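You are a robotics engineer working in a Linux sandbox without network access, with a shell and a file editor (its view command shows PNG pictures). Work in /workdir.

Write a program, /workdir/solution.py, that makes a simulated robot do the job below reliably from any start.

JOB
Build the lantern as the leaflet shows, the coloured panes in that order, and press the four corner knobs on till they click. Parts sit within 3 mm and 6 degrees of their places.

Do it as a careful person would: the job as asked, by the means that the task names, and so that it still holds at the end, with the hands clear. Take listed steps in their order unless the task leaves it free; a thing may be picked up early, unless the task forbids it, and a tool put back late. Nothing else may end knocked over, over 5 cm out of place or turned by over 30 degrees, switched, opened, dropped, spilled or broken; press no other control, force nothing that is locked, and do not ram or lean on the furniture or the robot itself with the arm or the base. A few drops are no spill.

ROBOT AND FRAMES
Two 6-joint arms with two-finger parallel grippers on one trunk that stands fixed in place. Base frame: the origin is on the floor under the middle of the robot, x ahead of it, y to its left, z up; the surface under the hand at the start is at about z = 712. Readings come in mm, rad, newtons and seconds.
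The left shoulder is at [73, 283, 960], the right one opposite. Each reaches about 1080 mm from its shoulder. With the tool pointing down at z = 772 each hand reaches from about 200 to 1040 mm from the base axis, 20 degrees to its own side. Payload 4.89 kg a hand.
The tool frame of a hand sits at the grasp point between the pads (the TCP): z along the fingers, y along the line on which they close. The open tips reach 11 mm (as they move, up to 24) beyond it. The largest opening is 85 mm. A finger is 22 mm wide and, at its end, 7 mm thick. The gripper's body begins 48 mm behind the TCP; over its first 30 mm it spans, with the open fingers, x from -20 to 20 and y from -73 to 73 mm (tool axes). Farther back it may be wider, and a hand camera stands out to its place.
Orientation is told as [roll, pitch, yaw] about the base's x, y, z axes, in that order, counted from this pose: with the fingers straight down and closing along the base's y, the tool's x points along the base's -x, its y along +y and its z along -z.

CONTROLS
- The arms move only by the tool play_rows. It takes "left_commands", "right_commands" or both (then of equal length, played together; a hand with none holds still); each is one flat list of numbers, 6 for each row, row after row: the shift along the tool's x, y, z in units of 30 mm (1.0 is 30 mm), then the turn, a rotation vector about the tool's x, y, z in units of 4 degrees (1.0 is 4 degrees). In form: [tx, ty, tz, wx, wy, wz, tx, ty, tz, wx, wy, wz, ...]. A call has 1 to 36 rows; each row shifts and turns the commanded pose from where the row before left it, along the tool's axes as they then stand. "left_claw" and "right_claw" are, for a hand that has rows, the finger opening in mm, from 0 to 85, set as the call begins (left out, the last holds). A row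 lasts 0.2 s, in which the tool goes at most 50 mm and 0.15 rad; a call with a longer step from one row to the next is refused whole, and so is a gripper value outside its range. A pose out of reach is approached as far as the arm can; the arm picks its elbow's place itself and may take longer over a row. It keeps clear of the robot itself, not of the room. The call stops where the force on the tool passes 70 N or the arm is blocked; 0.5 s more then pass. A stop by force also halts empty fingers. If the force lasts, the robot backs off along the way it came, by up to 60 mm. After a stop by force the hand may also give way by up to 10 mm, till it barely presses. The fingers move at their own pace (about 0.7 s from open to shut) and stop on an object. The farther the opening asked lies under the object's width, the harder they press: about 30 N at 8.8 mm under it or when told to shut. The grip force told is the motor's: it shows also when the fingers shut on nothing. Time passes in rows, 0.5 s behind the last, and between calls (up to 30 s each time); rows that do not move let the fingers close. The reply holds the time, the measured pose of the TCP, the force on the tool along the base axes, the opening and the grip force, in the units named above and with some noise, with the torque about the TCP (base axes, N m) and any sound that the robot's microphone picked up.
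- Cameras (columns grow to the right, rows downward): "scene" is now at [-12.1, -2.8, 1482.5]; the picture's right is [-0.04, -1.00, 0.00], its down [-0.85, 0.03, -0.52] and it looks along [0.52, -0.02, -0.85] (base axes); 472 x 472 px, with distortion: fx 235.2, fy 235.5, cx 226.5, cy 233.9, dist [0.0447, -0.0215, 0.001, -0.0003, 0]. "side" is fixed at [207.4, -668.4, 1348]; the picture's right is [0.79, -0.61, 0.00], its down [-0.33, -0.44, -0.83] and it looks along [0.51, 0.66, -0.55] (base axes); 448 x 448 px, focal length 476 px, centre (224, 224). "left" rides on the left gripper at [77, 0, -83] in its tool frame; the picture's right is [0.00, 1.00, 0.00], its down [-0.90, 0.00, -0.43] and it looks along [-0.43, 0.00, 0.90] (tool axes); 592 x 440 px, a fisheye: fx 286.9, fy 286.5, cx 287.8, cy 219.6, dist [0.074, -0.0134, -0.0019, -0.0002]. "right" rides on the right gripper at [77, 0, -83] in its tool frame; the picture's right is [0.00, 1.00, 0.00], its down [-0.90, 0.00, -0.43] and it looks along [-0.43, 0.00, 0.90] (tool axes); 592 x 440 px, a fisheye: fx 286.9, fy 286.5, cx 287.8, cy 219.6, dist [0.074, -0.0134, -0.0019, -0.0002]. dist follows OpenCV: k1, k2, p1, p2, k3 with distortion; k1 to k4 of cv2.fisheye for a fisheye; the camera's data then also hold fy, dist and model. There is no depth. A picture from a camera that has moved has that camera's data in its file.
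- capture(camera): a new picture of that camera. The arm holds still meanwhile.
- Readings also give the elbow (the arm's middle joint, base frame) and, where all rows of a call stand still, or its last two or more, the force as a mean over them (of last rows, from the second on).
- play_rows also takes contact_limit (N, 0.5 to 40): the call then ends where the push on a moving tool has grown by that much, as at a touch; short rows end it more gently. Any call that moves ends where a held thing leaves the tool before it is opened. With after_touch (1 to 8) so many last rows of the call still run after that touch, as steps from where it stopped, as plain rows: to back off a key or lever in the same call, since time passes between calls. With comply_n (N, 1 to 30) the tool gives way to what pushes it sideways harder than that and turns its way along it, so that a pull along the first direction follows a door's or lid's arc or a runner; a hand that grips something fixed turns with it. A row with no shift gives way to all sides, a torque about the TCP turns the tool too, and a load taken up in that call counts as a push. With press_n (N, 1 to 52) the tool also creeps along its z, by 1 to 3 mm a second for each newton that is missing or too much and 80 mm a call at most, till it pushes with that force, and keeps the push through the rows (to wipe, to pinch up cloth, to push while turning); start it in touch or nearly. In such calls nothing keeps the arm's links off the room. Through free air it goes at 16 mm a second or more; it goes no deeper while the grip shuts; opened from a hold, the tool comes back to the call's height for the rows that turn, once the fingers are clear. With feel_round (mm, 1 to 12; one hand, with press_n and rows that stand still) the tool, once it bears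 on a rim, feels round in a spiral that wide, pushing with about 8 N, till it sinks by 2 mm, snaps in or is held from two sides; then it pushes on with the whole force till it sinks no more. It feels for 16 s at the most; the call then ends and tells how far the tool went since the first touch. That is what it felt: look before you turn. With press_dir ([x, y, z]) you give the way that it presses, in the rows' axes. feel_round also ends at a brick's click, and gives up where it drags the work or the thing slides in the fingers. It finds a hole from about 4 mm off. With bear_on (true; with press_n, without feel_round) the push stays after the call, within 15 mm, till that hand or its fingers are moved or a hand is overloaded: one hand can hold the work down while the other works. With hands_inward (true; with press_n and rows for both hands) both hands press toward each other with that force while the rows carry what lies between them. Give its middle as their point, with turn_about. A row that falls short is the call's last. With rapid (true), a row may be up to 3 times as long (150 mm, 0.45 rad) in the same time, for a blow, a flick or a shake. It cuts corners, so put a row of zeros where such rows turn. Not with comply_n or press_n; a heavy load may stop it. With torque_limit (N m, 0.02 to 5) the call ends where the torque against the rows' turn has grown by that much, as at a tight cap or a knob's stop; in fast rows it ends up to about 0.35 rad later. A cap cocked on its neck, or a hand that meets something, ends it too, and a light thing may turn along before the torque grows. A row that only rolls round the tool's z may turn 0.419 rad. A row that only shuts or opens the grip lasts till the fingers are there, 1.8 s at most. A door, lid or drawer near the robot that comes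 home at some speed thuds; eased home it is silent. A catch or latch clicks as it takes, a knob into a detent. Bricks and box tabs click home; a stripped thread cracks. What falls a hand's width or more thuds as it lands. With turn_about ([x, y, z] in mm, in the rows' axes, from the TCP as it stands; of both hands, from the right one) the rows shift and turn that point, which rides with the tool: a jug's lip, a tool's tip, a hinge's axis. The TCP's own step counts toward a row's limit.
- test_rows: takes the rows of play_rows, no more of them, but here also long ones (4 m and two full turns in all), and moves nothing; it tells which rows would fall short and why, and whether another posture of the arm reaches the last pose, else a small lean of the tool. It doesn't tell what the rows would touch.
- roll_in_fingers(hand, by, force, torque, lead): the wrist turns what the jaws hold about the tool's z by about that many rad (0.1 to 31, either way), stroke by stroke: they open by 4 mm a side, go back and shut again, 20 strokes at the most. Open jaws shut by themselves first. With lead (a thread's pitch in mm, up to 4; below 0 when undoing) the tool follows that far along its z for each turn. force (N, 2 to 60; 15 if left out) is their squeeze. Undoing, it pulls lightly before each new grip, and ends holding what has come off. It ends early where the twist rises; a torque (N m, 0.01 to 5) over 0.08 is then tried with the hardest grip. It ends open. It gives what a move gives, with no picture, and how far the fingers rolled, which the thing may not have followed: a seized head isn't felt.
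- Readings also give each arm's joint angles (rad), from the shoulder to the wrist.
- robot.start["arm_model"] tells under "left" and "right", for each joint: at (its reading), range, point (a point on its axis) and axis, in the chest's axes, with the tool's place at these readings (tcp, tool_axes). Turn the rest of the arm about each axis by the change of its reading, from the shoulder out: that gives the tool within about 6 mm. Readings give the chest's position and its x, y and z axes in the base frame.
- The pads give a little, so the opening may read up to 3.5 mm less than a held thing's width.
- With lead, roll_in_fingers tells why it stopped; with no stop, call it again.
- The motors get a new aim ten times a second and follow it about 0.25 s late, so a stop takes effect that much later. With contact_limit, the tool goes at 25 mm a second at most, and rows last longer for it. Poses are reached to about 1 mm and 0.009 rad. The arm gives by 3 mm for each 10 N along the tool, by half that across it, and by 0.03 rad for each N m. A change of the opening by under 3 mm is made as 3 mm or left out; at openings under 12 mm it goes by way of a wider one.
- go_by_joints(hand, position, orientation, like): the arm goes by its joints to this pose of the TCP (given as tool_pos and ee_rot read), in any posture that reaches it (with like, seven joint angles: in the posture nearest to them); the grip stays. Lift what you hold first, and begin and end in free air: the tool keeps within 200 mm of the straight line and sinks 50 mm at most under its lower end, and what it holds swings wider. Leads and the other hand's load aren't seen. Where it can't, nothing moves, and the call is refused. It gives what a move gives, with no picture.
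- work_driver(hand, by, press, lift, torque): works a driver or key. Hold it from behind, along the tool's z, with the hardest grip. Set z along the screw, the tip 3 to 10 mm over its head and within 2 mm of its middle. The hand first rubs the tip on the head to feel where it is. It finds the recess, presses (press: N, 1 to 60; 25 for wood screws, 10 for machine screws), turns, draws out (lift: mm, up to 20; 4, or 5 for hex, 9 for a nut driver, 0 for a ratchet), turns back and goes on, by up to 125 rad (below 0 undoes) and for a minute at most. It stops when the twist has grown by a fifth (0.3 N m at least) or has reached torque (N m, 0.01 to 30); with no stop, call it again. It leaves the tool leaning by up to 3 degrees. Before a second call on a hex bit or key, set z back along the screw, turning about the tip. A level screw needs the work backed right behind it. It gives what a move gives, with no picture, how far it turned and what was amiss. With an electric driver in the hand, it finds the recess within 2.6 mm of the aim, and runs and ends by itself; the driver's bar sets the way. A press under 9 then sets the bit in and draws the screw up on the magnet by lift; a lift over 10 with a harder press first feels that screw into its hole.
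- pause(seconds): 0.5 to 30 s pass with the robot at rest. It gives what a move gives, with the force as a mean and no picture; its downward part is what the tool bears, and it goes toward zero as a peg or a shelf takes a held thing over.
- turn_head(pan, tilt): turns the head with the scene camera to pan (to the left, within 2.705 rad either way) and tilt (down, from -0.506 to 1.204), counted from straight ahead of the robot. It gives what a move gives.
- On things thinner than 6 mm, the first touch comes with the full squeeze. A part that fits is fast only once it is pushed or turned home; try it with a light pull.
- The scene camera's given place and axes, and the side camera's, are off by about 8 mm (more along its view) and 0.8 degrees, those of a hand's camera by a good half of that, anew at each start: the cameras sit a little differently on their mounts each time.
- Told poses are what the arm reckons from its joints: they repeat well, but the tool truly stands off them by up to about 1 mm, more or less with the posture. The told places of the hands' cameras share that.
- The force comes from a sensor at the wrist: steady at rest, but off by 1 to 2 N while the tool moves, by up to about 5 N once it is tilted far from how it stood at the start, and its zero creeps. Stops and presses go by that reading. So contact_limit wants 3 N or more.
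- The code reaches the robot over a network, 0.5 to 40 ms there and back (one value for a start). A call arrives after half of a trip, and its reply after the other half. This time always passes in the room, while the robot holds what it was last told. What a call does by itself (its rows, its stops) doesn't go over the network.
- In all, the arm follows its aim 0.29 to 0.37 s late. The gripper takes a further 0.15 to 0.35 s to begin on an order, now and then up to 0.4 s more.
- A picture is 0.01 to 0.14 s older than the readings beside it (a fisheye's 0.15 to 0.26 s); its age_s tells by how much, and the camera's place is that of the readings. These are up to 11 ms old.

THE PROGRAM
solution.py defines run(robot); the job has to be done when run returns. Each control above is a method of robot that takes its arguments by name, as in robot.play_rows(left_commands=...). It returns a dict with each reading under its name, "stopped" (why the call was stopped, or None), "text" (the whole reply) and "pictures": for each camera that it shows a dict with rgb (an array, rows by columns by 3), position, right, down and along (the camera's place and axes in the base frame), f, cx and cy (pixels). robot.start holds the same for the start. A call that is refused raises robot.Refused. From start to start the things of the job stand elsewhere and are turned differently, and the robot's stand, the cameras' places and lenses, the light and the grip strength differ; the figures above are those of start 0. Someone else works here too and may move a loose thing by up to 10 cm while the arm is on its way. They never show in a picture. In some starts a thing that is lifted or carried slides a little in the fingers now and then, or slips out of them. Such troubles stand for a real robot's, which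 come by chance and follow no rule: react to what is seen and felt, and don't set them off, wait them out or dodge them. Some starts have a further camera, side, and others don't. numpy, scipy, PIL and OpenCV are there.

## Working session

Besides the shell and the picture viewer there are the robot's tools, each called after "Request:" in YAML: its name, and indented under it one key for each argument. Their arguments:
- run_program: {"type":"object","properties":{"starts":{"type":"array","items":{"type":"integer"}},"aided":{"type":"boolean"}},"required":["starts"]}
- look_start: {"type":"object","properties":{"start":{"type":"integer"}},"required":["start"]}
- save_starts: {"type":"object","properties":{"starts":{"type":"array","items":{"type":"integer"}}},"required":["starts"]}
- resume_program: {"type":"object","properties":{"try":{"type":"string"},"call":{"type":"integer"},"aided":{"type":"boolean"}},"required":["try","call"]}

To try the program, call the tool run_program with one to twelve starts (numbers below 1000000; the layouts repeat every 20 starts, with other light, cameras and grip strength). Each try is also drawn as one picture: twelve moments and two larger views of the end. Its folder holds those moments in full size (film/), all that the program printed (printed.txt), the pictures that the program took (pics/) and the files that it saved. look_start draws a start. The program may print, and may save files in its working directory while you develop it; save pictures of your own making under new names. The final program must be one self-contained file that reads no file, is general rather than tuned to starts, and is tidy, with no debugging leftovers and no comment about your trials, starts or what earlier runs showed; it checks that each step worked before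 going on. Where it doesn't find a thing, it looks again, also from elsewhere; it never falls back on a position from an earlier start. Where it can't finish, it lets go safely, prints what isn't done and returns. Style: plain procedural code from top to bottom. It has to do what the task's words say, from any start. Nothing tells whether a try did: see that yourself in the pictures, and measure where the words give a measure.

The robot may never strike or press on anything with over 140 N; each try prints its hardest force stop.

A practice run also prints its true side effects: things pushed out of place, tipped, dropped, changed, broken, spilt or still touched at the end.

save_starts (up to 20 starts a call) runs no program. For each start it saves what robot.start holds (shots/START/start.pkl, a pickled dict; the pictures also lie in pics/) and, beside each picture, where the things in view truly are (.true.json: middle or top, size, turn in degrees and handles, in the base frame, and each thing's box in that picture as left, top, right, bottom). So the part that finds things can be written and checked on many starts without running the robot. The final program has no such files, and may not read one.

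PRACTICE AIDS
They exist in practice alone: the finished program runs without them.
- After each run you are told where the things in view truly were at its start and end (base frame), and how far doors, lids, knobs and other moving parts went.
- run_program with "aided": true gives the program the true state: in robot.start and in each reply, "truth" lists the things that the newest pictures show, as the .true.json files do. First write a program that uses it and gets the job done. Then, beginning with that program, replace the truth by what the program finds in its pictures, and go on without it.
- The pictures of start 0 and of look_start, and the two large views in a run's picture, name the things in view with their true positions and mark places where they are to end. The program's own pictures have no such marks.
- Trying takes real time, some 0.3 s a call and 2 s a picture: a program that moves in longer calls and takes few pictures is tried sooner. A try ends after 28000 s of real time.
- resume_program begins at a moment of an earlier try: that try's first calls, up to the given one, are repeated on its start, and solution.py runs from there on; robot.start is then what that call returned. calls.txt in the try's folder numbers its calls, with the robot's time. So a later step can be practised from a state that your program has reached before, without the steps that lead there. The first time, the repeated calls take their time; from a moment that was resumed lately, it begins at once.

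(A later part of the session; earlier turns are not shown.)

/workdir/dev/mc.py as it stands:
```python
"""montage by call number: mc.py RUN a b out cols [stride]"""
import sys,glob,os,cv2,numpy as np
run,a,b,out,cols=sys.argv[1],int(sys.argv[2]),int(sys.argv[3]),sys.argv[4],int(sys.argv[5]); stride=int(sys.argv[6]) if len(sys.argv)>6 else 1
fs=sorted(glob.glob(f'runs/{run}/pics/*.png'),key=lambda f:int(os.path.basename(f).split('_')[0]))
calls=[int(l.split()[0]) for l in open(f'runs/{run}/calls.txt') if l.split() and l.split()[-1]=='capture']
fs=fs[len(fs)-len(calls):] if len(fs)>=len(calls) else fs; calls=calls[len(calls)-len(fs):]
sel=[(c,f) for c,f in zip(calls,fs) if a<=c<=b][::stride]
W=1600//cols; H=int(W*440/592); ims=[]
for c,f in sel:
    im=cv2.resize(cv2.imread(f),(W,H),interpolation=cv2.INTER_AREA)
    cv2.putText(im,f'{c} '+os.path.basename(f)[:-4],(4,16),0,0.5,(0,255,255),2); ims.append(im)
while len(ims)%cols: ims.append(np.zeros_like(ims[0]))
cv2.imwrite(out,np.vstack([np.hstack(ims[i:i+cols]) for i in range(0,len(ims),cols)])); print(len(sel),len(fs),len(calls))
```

```bash
cd /workdir && md5sum solution.py dev/final_v3.py && cat runs/049_start124/printed.txt && python3 dev/mc.py 049_start124 36 200 view/m124a.png 6 1
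```

```text
431348407fa6c528fa71f51e08fe884d  solution.py
431348407fa6c528fa71f51e08fe884d  dev/final_v3.py
Stopped: a post would not go into its place
Not built in: 1 x frame, 1 x blue pane, 1 x green pane, 1 x yellow pane, 1 x red pane, 2 x post, 1 x roof, 1 x light, 4 x knob
42 312 312
```

View /workdir/runs/049_start124/film.png

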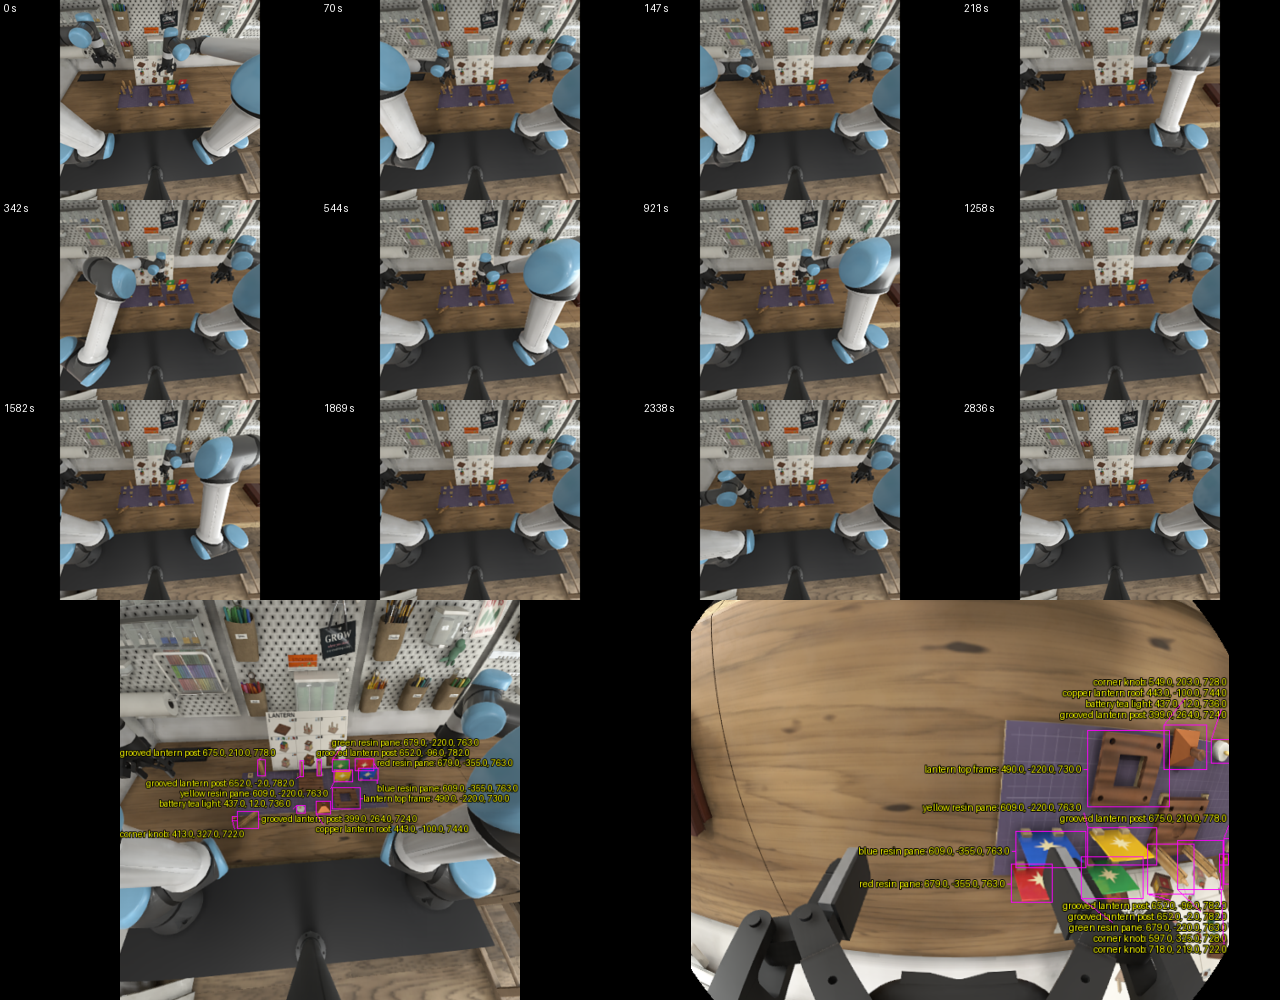

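View /workdir/view/m124a.png

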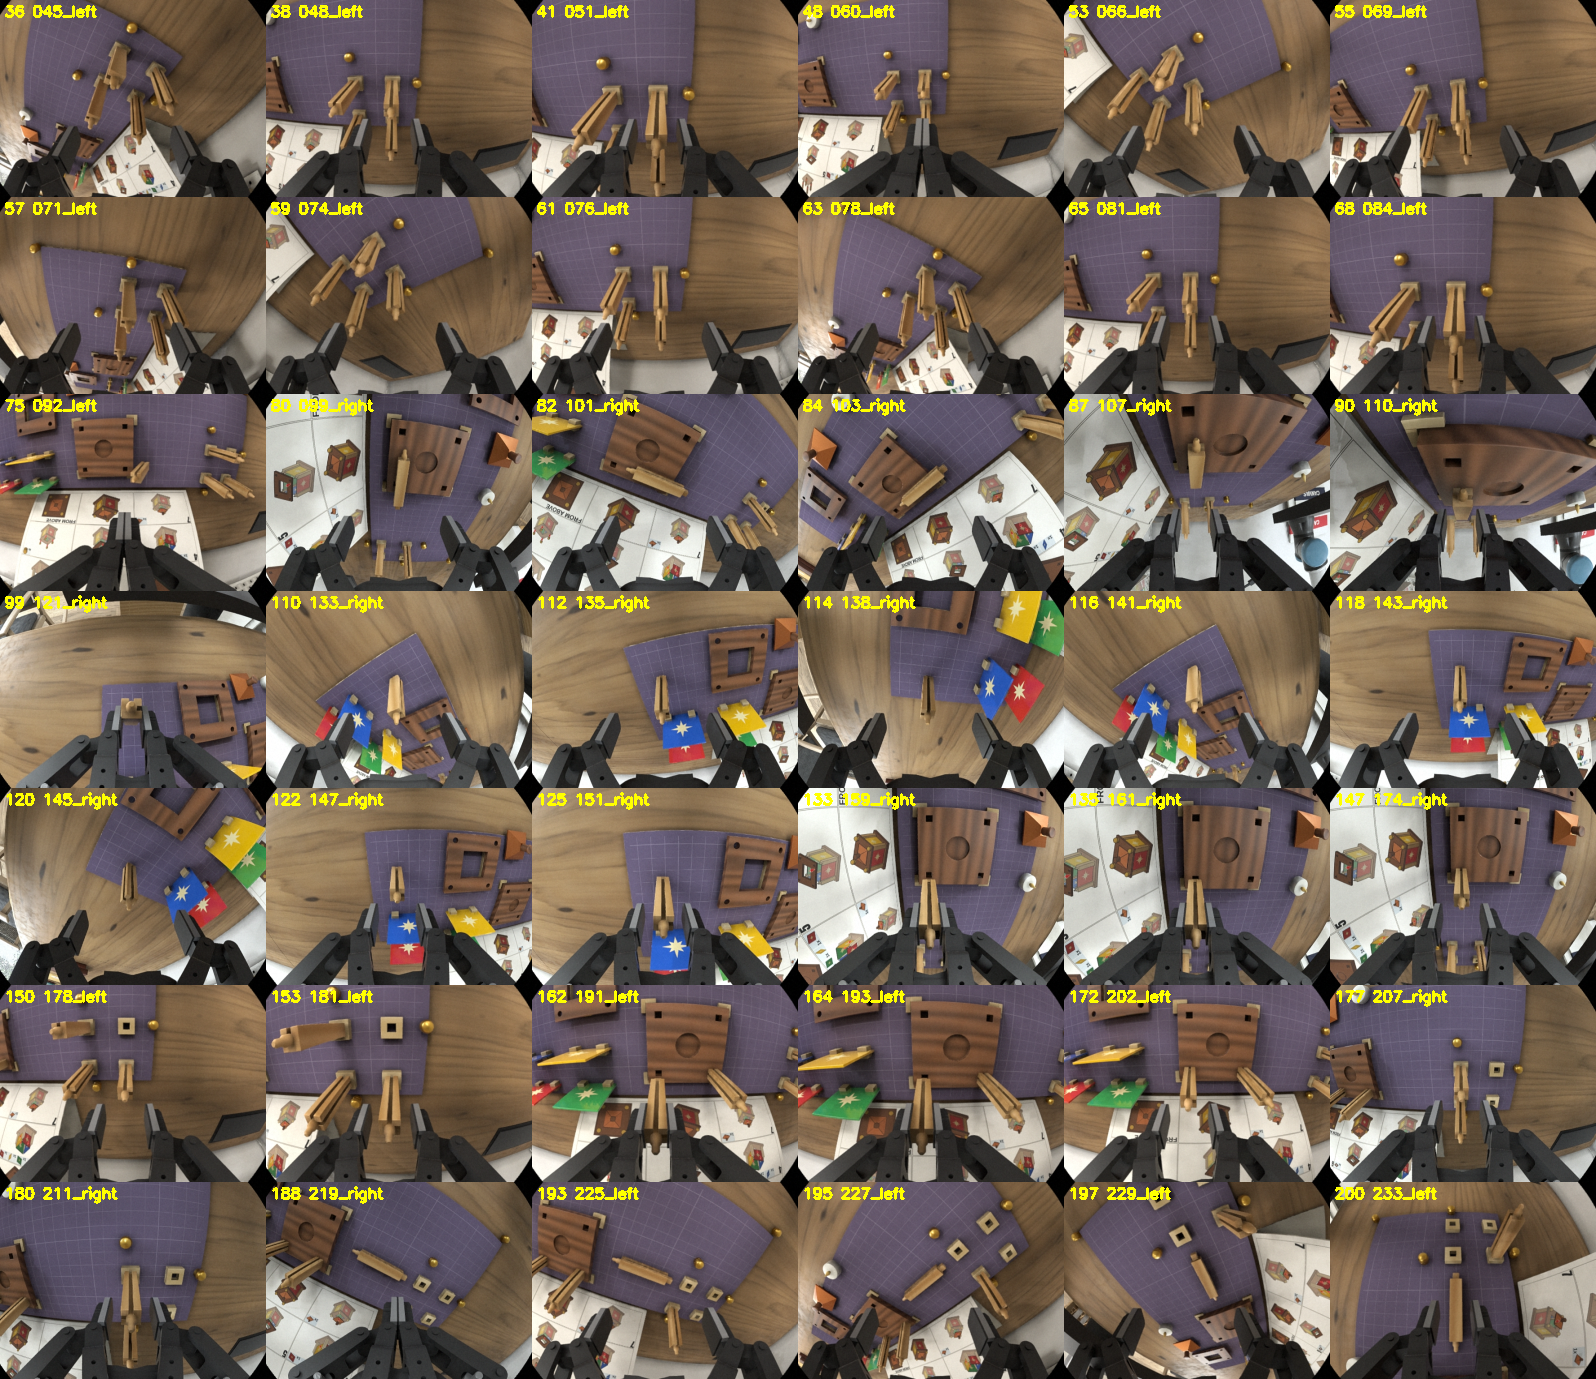

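```bash
cd /workdir && python3 dev/mc.py 049_start124 200 330 view/m124b.png 7 1; cat dev/replay.py; cat dev/hook.py | head -70
```

```text
48 312 312
"""re-runs the survey's perception on a run's recorded pictures"""
exec(open('/workdir/dev/off.py').read())
def recorded(run):
    fs=sorted(glob.glob(f'/workdir/runs/{run}/pics/*.png'),key=lambda f:int(os.path.basename(f).split('_')[0]))
    calls=[int(l.split()[0]) for l in open(f'/workdir/runs/{run}/calls.txt') if l.split() and l.split()[-1]=='capture']
    return {c:os.path.basename(f)[:-4] for c,f in zip(calls,fs[len(fs)-len(calls):])}
def resurvey(run):
    global look,go,move,travel,call_up,search
    s=int(run.split('start')[1]); begin(SimpleNamespace(start=pickle.load(open(f'/workdir/shots/{s}/start.pkl','rb'))))
    R=recorded(run); it=iter(R.values())
    look=lambda hand: pic(run,next(it))
    go=move=travel=lambda *a,**k: True
    call_up=search=lambda *a: None
    survey()
    return R

# ---- dev hooks
import pickle, os, time, traceback
np.set_printoptions(precision=2,suppress=True,linewidth=200)
LOG=open('log.txt','w')
CALLS=[0]
def note(*a):
    print(f"[{CALLS[0]}]",*[round(float(x),2) if isinstance(x,(float,np.floating)) else [round(float(y),2) for y in x] if isinstance(x,list) and x and isinstance(x[0],(float,np.floating)) else x for x in a],file=LOG,flush=True)
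def P(T):
    r,p,y=Rotation.from_matrix(T[:3,:3]).as_euler('xyz',degrees=True); return np.round(np.r_[T[:3,3],r,p,y],1)
def D(a,b):
    s=step_between(a,b); return np.round(np.r_[s[:3],np.degrees(s[3:])],2)
def state():
    st={k:v for k,v in vars(world).items() if k not in('robot','reply')}
    for p in world.parts:
        if p.grasp is not None: p.grasp.views=None; p.grasp.grip=SimpleNamespace(**p.grasp.grip._asdict()) if hasattr(p.grasp.grip,'_asdict') else p.grasp.grip
    return st
def keep(name,view):
    v=SimpleNamespace(**{**vars(view),'image':None,'flow':None,'hues':None,'tints':{}})
    pickle.dump((v,state()),open(f"k{CALLS[0]:03d}_{name.replace(' ','_')}.pkl",'wb'))
def mark(name):
    note('MARK',name,'t',world.reply['t'],'cpu',round(time.process_time()))
    pickle.dump(state(),open(f'state_{name}.pkl','wb'))
class Spy:
    def __init__(s,r): s.r=r; s.start=r.start; s.Refused=r.Refused
    def __getattr__(s,n):
        f=getattr(s.r,n)
        def g(**k):
            CALLS[0]+=1
            o=f(**k)
            extra={a:b for a,b in o.items() if a not in s.start and not any(w in a for w in('joints allow','mean force','mean torque','stopped','text','stops so far'))}
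            if n!='capture' and (extra or (o['stopped'] and 'contact_limit' not in k)): note('  !!',str(o['stopped'])[:150],str(extra)[:200])
            return o
        return g
_run=run
def run(robot):
    robot=Spy(robot)
    if 'RESUME' in globals():
        world.robot,world.reply=robot,robot.start
        vars(world).update(pickle.loads(RESUME)); CALLS[0]=RESUME_CALL
        resumed()
    else: _run(robot)
```

View /workdir/view/m124b.png

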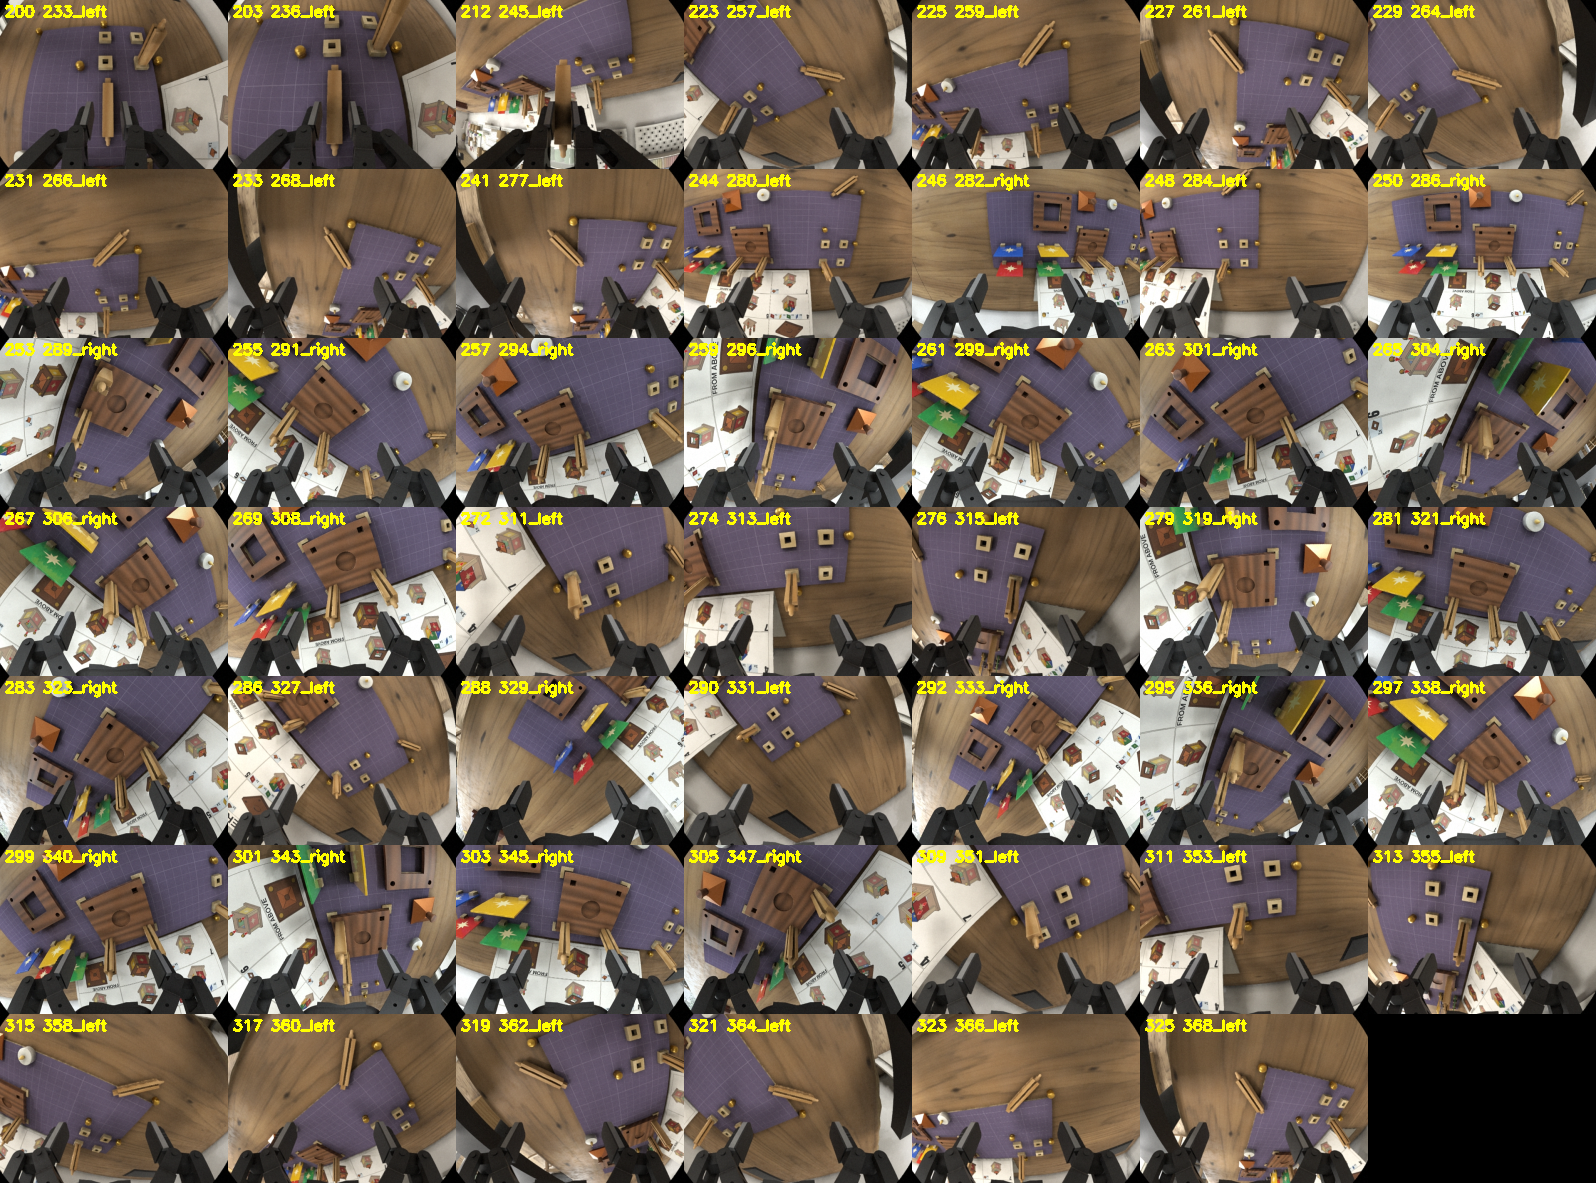

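```bash
cd /workdir && sed -n 204,252p runs/049_start124/calls.txt | tr '\n' ';'; echo; cat dev/off.py; cat src/55_plan.py
```

```text
204 410.7 s play_rows;205 411.6 s play_rows;206 412.9 s play_rows;207 415.0 s play_rows;208 417.1 s play_rows;209 418.6 s play_rows;210 423.5 s play_rows;211 424.4 s play_rows;212 424.4 s capture;213 425.4 s play_rows;214 430.5 s play_rows;215 432.0 s play_rows;216 433.5 s play_rows;217 435.0 s play_rows;218 436.9 s play_rows;219 438.6 s play_rows;220 439.5 s play_rows;221 443.4 s play_rows;222 444.9 s play_rows;223 444.9 s capture;224 447.8 s play_rows;225 447.8 s capture;226 450.8 s play_rows;227 450.8 s capture;228 463.9 s play_rows;229 463.9 s capture;230 466.8 s play_rows;231 466.8 s capture;232 469.8 s play_rows;233 469.8 s capture;234 482.8 s play_rows;235 483.7 s play_rows;236 485.3 s play_rows;237 486.2 s play_rows;238 487.1 s play_rows;239 488.0 s play_rows;240 490.3 s play_rows;241 490.4 s capture;242 494.1 s play_rows;243 497.2 s play_rows;244 497.2 s capture;245 499.3 s play_rows;246 499.3 s capture;247 501.4 s play_rows;248 501.4 s capture;249 503.5 s play_rows;250 503.5 s capture;251 506.2 s play_rows;252 510.5 s play_rows;
import glob,pickle,json,os,sys,time
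for _f in sorted(glob.glob('/workdir/src/[0-9]*.py')): exec(compile(open(_f).read(),_f,'exec'))
def note(*a): pass
def keep(*a): pass
np.set_printoptions(precision=2,suppress=True,linewidth=170)
STARTS=[0,3,5,6,10,11,13,18,19]
def truth(s):
    th={}
    for f in glob.glob(f'/workdir/shots/{s%20}/pics/*.true.json'):
        for t in json.load(open(f))['things']: th[(t['name'],tuple(t['centre']))]=t
    return list(th.values())
def true_of(s,name): return [t for t in truth(s) if name in t['name']]
def true_B(s):
    f=true_of(s,'frame')[0]['centre']; return np.array([f[0]+115,f[1]+170,734.])
def view_from(d):
    world.reply=dict(world.reply); world.reply[d['hand']+'_width']=d['width']
    return make_view(d['hand'],d['pic'])
def load(s):
    st=pickle.load(open(f'/workdir/shots/{s}/start.pkl','rb'))
    begin(SimpleNamespace(start=st))
    V={'L':make_view('left',st['pictures']['left']),'R':make_view('right',st['pictures']['right'])}
    for k,d in pickle.load(open(glob.glob(f'/workdir/runs/01[01]_start{s}/views.pkl')[0],'rb')).items(): V[k]=view_from(d)
    return V
def draw(view,parts,others=(),sc=3,box=None,fingers=False,text='',gain=1.0,pad=15):
    px=[project(view,carry(place_in(view,p),outline(view,p,others)[0])) for p in parts]
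    allp=np.vstack(px) if px else np.zeros((0,2))
    if box is None: box=[*(allp.min(0)-pad),*(allp.max(0)+pad)] if len(allp) else [0,0,592,440]
    x0,y0,x1,y1=[int(v) for v in np.clip(box,0,[592,440,592,440])]
    im=cv2.resize(np.clip(view.image[y0:y1,x0:x1,::-1]*gain,0,255).astype(np.uint8),None,fx=sc,fy=sc,interpolation=cv2.INTER_CUBIC)
    f=lambda p:tuple(np.round((p-(x0,y0)+.5)*sc-.5).astype(int).tolist())
    for q,c in zip(px,itertools.cycle([(0,255,0),(255,255,0),(255,0,255)])):
        for p in q: cv2.circle(im,f(p),0 if sc<4 else 1,c,-1)
    if fingers:
        for s_ in view.fingers:
            h=cv2.convexHull(project(view,carry(view.tool,s_.corners)).astype(np.float32))[:,0]
            cv2.polylines(im,[np.array([f(p) for p in h])],True,(0,0,255),1)
    im=np.ascontiguousarray(im[::-1,::-1]); cv2.putText(im,text,(3,14),0,.5,(0,255,255),1)
    return im
def sheet(ims,cols,out='/workdir/view/a.png',maxw=1900):
    H=max(i.shape[0] for i in ims);W=max(i.shape[1] for i in ims)
    ims=[np.pad(i,((0,H-i.shape[0]),(0,W-i.shape[1]),(0,0))) for i in ims]
    while len(ims)%cols: ims.append(ims[0]*0)
    im=np.vstack([np.hstack(ims[i:i+cols]) for i in range(0,len(ims),cols)])
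    if im.shape[1]>maxw: im=cv2.resize(im,None,fx=maxw/im.shape[1],fy=maxw/im.shape[1],interpolation=cv2.INTER_AREA)
    cv2.imwrite(out,im)
def P(T):
    r,p,y=Rotation.from_matrix(T[:3,:3]).as_euler('xyz',degrees=True); return np.round(np.r_[T[:3,3],r,p,y],2)
def D(a,b):
    s=step_between(a,b); return np.round(np.r_[s[:3],np.degrees(s[3:])],2)
def load_cal(s):
    V=load(s); m=pickle.load(open('/workdir/dev/mounts.pkl','rb'))
    for h in HANDS: world.mount[h]=m[s,h]
    return V
def old(f,hand,width=85.2):
    p=pickle.load(open('/workdir/runs/'+f+'.pkl','rb'))
    return view_from(dict(hand=hand,pic=p,width=width))
def hand_of(f):
    p=pickle.load(open('/workdir/runs/'+f+'.pkl','rb')); return 'left' if abs(p['cx']-287.8)<.05 and abs(p['f']-286.9)<.05 and abs(p['cy']-219.6)<.05 else '?'
def kept(f):
    v,st=pickle.load(open(f if f.startswith('/') else glob.glob('/workdir/runs/'+f+'*')[0],'rb'))
    vars(world).update(st)
    if 'holders' in st:
        for p in list(world.parts):
            p.holder=None
            if p.kind in HOLDERS and not p.hand and (p.kind=='base' or not p.built): p.holder=holder_of(p)
    v.image=v.rgb.astype(np.float32); v.tints={}; return v
def refinger(v,w): v.fingers=[solid(s) for s in gripper_solids(w)]
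def grasp_of(part):
    best=min(grasps_of(part.kind),key=lambda g:np.linalg.norm(step_between(inverse(g[2]),part.pose)*[.1,.1,.1,57,57,57])+.01*g[0])
    return SimpleNamespace(centre=best[1],tool=best[2],hand=part.hand)
def loud():
    global note
    def note(*a): print(*[round(float(x),2) if isinstance(x,(float,np.floating)) else np.round(x,2) if isinstance(x,list) else x for x in a])
def pic(run,name):
    d=f'/workdir/runs/{run}/pics/{name}'; p=json.load(open(d+'.json')); p['rgb']=cv2.imread(d+'.png')[:,:,::-1].copy()
    return view_from(dict(hand=name.split('_')[1],pic=p,width=85.2))
def begin_run(run):
    """world for a run, from the start pickle of its layout"""
    s=int(run.split('start')[1]); st=pickle.load(open(f'/workdir/shots/{s%20}/start.pkl','rb')); begin(SimpleNamespace(start=st))
    names=sorted(os.path.basename(f)[:-4] for f in glob.glob(f'/workdir/runs/{run}/pics/*.png') if 'left' in f or 'right' in f)
    return [pic(run,n) for n in names[:6]]
_kept=kept
def kept(f):
    v=_kept(f); world.setbacks=getattr(world,'setbacks',0); world.random=np.random.default_rng(0)
    for p in world.parts:
        if not hasattr(p,'studied'): p.studied=getattr(p,'grooves_read',False)
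    return v
_kept2=kept
def kept(f):
    v=_kept2(f)
    if not parts_named('leaflet'): world.parts.insert(0,new_part('leaflet',upright(the('base').pose)))
    return v
# ---------------------------------------------------------------- choosing hand, grasp and way

# centres: points to put between the pads; depths: how far the tips may reach below them; aside: how far from the pads'
# middle they may lie; the part's width, and the jaws' opening round it and on it; turns about the part's z, pitches
# about the closing line and swings about the vertical that it may be taken at.
Grip = namedtuple("Grip", "centres depths aside width opening shut turns pitches swings", defaults=[(0,)])
HALVES, QUARTERS, ALL_ROUND = (0, 180), range(0, 360, 90), range(0, 360, 15)
SLANTS, LEANS = range(-50, 51, 5), (0, 12, -12, 24, -24, 36, -36)
PANE_RIM = [point for point in block((0, -30, 30), (0,), (78, 12, 45)) if point != (0, 0, 45)]
GRIPS = {
    "post": [Grip([(0, 0, 76)], (20,), 0, 18.0, 38, 0, QUARTERS, (0, 10, -10, 20, -20))],
    "pane": [Grip([(0, 0, 72)], (18,), 0, 3.0, 24, 0, HALVES, (0, 10, -10))],
    "frame": [Grip([(0, 44, 4.5)], (10, 3.5), 0, 32.0, 54, 0, QUARTERS, (0,)),
              Grip(block((13, -13), (44,), (4.5,)), (7, 3.5), 0, 32.0, 48, 0, QUARTERS, LEANS)],
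    "light": [Grip([(0, 0, 12)], (6,), 6, 38.0, 54, 36, ALL_ROUND, (0, 12, -12, 24, -24))],
    "knob": [Grip([(0, 0, 10.5)], (8.5, 6), 6, 19.0, 32, 0, ALL_ROUND, (0, 12, -12, 24, -24, 34, -34)),
             Grip(block((0, 6.5, -6.5), (0,), (10.5,)), (8.5, 5), 0, 19.0, 27, 0, ALL_ROUND, (0, 8, -8, 16, -16))],
    "roof": [Grip([(0, 0, 43)], (18.5,), 0, 20.0, 44, 0, ALL_ROUND, (0,))],
}
FALLEN_GRIPS = {
    "post": [Grip(block((0,), (0,), (76, 60, 44, 28, 12)), (8, 6.5), 6, 18.0, 30, 0, QUARTERS, SLANTS)],
    "pane": [Grip(PANE_RIM, (18, 8), 0, 3.0, 20, 0, HALVES, SLANTS),
             Grip(block((0,), (0,), (68, 22, 56, 34)), (8, 0), 8, 85.0, 85, 76, (90, 270), SLANTS)],
    "light": [Grip([(0, 0, 10)], (12, 6), 3, 38.0, 50, 36, HALVES, SLANTS)],
    "knob": [Grip([(0, 0, 10.5)], (8, 6.5), 6, 19.0, 30, 0, HALVES, SLANTS),
             Grip([(0, 0, 10)], (8, 6.5), 6, 20.0, 29, 0, HALVES, (0, 20, -20), (90, 25, -25, 50, -50, 70, -70)),
             Grip([(0, 0, 10)], (8, 5), 6, 20.0, 27, 0, HALVES, LEANS, range(-90, 90, 15))],
    "roof": [Grip([(0, 0, 42)], (8, 6.5), 6, 20.0, 40, 0, range(0, 360, 45), SLANTS),
             Grip(block((0, 16, -16), (0,), (1,)), (14, 6), 0, 66.0, 78, 0, QUARTERS, SLANTS)],
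}
WRIST_BULK = np.array(circle(55, -30, count=10) + circle(25, -58, count=5))
MAP_CORNER, MAP_CELLS = np.array([200.0, -850.0]), (500, 850)
TRAVEL_FLOOR = TABLE_Z + 75     # nothing travels level lower than this


@lru_cache(maxsize=None)
def hand_points(*widths):
    """Points all over the hand at some openings, in the tool frame."""
    housing = [turned_solid([(41, -88), (41, -230)]), block((20, 99), (-17, 17), (-78, -122)),
               block((-58, -20), (-19, 19), (-78, -122)), block((-20, 20), (-40, 40), (-47, -60))]
    pieces = housing + [piece for width in widths for piece in gripper_solids(width)]
    return np.array([point for piece in pieces for point in surface_points(piece)])


def height_maps(without=None):
    """The heights of all that stands on the table, widened by a small and by a comfortable margin."""
    things = [carry(world.board, square(1, 0) * np.r_[BOARD, 0])]
    things += [carry(part.pose, piece.corners) for part in world.parts for piece in SHAPES[part.kind].solids
               if part is not without and not part.hand and part.kind != "leaflet"]
    heights = np.full(MAP_CELLS, TABLE_Z, np.float32)
    for corners in sorted(things, key=lambda corners: corners[:, 2].max()):
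        hull = cv2.convexHull(np.round((corners[:, :2] - MAP_CORNER)[:, ::-1] / CELL * 16).astype(np.int32))
        cv2.fillConvexPoly(heights, hull, float(corners[:, 2].max()), shift=4)
    cells = np.dstack([*np.indices(MAP_CELLS) * CELL + MAP_CORNER[:, None, None], np.zeros(MAP_CELLS)])
    behind, aside, _ = carry(inverse(the("leaflet").pose), cells).transpose(2, 0, 1)
    leaflet = np.where((behind > 102) & (np.abs(aside) < 213), np.minimum(TABLE_Z + 6 + 1.75 * (behind - 102), 990), 0)
    wall = np.where(behind > 270, 1400, 0)
    heights = np.maximum.reduce([heights, leaflet, wall]).astype(np.float32)
    return [cv2.dilate(heights, cv2.getStructuringElement(cv2.MORPH_ELLIPSE, (size, size))) for size in (3, 9)]


def under(heights, points):
    cells = np.clip(np.round((points[:, :2] - MAP_CORNER) / CELL).astype(int), 0, np.array(MAP_CELLS) - 1)
    return heights[cells[:, 0], cells[:, 1]]


def headroom(heights, points):
    return float(np.min(points[:, 2] - under(heights, points)))


def clearance(hand, tool, points, heights):
    """How far a hand and its wrist are above all that is under them."""
    joints, room = wrist_joints(hand, tool), headroom(heights, carry(tool, points))
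    return room if joints is None else min(room, headroom(heights, (joints[:, None] + WRIST_BULK).reshape(-1, 3)) - 10)


def raised(tool, distance):
    """A pose drawn back upwards, square to the line on which the fingers close."""
    return shifted(tool, *distance * unit((0, 0, 1) - tool[2, 1] * tool[:3, 1]))


def effort(hand, tool, points, maps, rise, most=np.inf):
    """How awkward a pose is for a hand that comes from above; infinite if it cannot be taken or exceeds a bound."""
    tilt = np.degrees(np.arccos(max(-1, min(1, -tool[2, 2]))))
    cost = 0.2 * tilt + 0.01 * max(0, tilt - 35) ** 2 + 10 * abs(tool[2, 1])
    if cost > most or tilt > 66 or abs(yaw_of(tool)) > 150:
        return np.inf
    reach = stretch(hand, tool)
    cost += 0.15 * max(0, reach - 750) + 0.015 * abs(yaw_of(tool) - bearing(hand, tool[:3, 3]))
    if cost > most or reach > MAX_STRETCH or stretch(hand, shifted(tool, z=rise)) > MAX_STRETCH + 8:
        return np.inf
    approach = (0, 30, 65) if abs(tool[2, 1]) > 0.15 else (0,)
    if any(clearance(hand, raised(tool, up), points, maps[0]) < 0.3 for up in approach):
        return np.inf
    return cost + 4 * (clearance(hand, tool, points, maps[1]) < 0.3)


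def grips_of(part):
    return (FALLEN_GRIPS if has_fallen(part) else GRIPS)[part.kind]


def comes_down_freely(part, grip, tool):
    """Whether the open fingers pass by a leaning frame's bars on their way down to a grasp."""
    if part.kind != "frame":
        return True
    points = carry(part.pose @ tool, hand_points(grip.opening))
    return not hidden(points, raised(part.pose @ tool, 1e4)[:3, 3], SHAPES[part.kind].solids, part.pose, 1.5).any()


def grasps_of(part, grip):
    """Each way to take a part with a grip: its drawback, and the poses of pad centre and tool in the part's frame."""
    for turn, (rank, point), swing, pitch, depth in itertools.product(
            grip.turns, enumerate(grip.centres), grip.swings, grip.pitches, grip.depths):
        up = (part.pose @ pose(yaw=turn))[2]
        tipped = np.degrees(np.arctan2(up[0], up[2])) if has_fallen(part) else 0
        centre = pose(yaw=turn) @ pose(point, pitch=tipped) @ pose(yaw=swing, pitch=pitch) @ TOOL_DOWN
        aside = np.clip(pitch / 5, -grip.aside, grip.aside)
        beyond = min(depth, (depth - (11 - abs(aside)) * np.sin(np.radians(abs(pitch)))) / np.cos(np.radians(pitch)))
        tool = centre @ pose((aside, 0, beyond - fingertip(grip.width)))
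        x, _, z = carry(inverse(tool), part_points(part.kind)).T
        clear_of_palm = np.all(z > np.where(np.abs(x) < 26, -44, -70))
        level_enough = abs(up[1]) < (0.85 if grip.width < grip.opening else 0.3)
        if clear_of_palm and level_enough and comes_down_freely(part, grip, tool):
            yield grip.depths[0] - depth + rank, centre, tool


def resting(part):
    """A part's pose between the fingers, which right it where it only leans a little."""
    return upright(part.pose) if tilt_of(part.pose) < 4.5 else part.pose


def is_screened(part, hand, tool):
    """Whether the lantern hides a part from a hand's camera just above a grasp."""
    camera, middle = carry(raised(tool, 12), world.mount[hand][:3, 3]), centre_of(part)[None, :3, 3]
    return any(hidden(middle, camera, SHAPES[other.kind].solids, other.pose, 4).any()
               for other in built_parts() if other.kind in ("pane", "frame"))


def pickups(part):
    """The ways in which a hand can take a part where it lies: the easiest first, but ever more mixed after setbacks."""
    maps, place, ways, whims = height_maps(part), resting(part), [], np.random.default_rng(world.setbacks)
    for rank, grip in enumerate(grips_of(part)):
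        points = hand_points(grip.width, grip.opening)
        for (drawback, centre, tool), hand in itertools.product(grasps_of(part, grip), HANDS):
            whim = whims.uniform(0, 2 * world.setbacks)
            cost = 12 * rank + drawback + effort(hand, place @ tool, points, maps, 130) + whim
            if cost < np.inf:
                cost += 15 * is_screened(part, hand, place @ tool)
                ways.append(SimpleNamespace(cost=cost, hand=hand, grip=grip, centre=centre, tool=tool))
    return sorted(ways, key=lambda way: way.cost)


def plan(part, goals, ways=None):
    """The easiest hand, grasp and goal for bringing a part to one of some goals, or None."""
    maps, best, least = height_maps(part), None, np.inf
    rise = 50 if has_fallen(part) or part.kind in ("knob", "roof") else 135
    for way in pickups(part) if ways is None else ways:
        points = hand_points(way.grip.width, way.grip.opening)
        for index, goal in enumerate(goals if way.cost < least else ()):
            total = way.cost + effort(way.hand, goal @ way.tool, points, maps, rise, least - way.cost)
            if total < least:
                best, least = SimpleNamespace(**vars(way), goal=index), total
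    return best


def held_by(hand):
    return next((part for part in world.parts if part.hand == hand), None)


def travel(hand, goal, claw=None):
    """Goes straight up as far as need be, across above everything in the way, and straight down to a pose."""
    start, load = world.aim[hand], held_by(hand)
    points = hand_points(round(width_of(hand)), round(width_of(hand) if claw is None else claw))
    if load:
        points = np.vstack([points, carry(load.pose, part_points(load.kind))])
    heights = np.maximum(height_maps()[1] + 12, TRAVEL_FLOOR)
    across = path(start, at_height(goal, start[2, 3]), 8)
    level = start[2, 3] - min(clearance(hand, tool, points, heights) for tool in across)
    if level > start[2, 3] + 1 and not go(hand, at_height(start, level), 25):
        return False
    if level < goal[2, 3] + 1:
        return go(hand, goal, claw=claw, rest=1)
    return go(hand, at_height(goal, level), claw=claw) and go(hand, goal, 25, rest=1)


def park(hand):
    """Takes a hand out to its side; tells whether it is there."""
    place = pose((450, 500 if hand == "left" else -500, 1000)) @ TOOL_DOWN
    return any(apart(world.aim[hand], place) < 10 or travel(hand, place) for _ in range(2))


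def call_up(hand):
    """Makes room for a hand."""
    if not park("right" if hand == "left" else "left"):
        raise Unfinished("one arm cannot get out of the other's way")


def viewpoint(hand, target, yaw, height, lean=0.0, towards=0.0, ahead=20.0):
    """A tool pose at a height from which the camera sees a target, `ahead` degrees off the fingers' line."""
    tool = pose(yaw=towards, pitch=-lean) @ pose(yaw=yaw - towards) @ TOOL_DOWN
    camera = carry(tool, world.mount[hand][:3, 3])
    ray = tool[:3, :3] @ (-np.sin(np.radians(ahead)), 0, np.cos(np.radians(ahead)))
    tool[:3, 3] = target - camera + ray * (height + camera[2] - target[2]) / ray[2]
    return tool


def look_at(hand, target, yaw, height, lean=0.0, towards=None, ahead=20.0, claw=85):
    """A picture of a target, from higher up and with more lean if room and reach need that; None if it cannot."""
    towards = bearing(hand, target) if towards is None else towards
    heights = height_maps()[1]
    for lift, more in itertools.product((0, 30, 60), (0, 8, 16, 24, 32)):
        tool = viewpoint(hand, target, yaw, height + lift, lean + more, towards, ahead)
        in_reach = stretch(hand, tool) < MAX_STRETCH and abs(yaw) < 150
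        if in_reach and clearance(hand, tool, hand_points(claw), heights) > 10:
            call_up(hand)
            return look(hand) if travel(hand, tool, claw) else None
    return None
```

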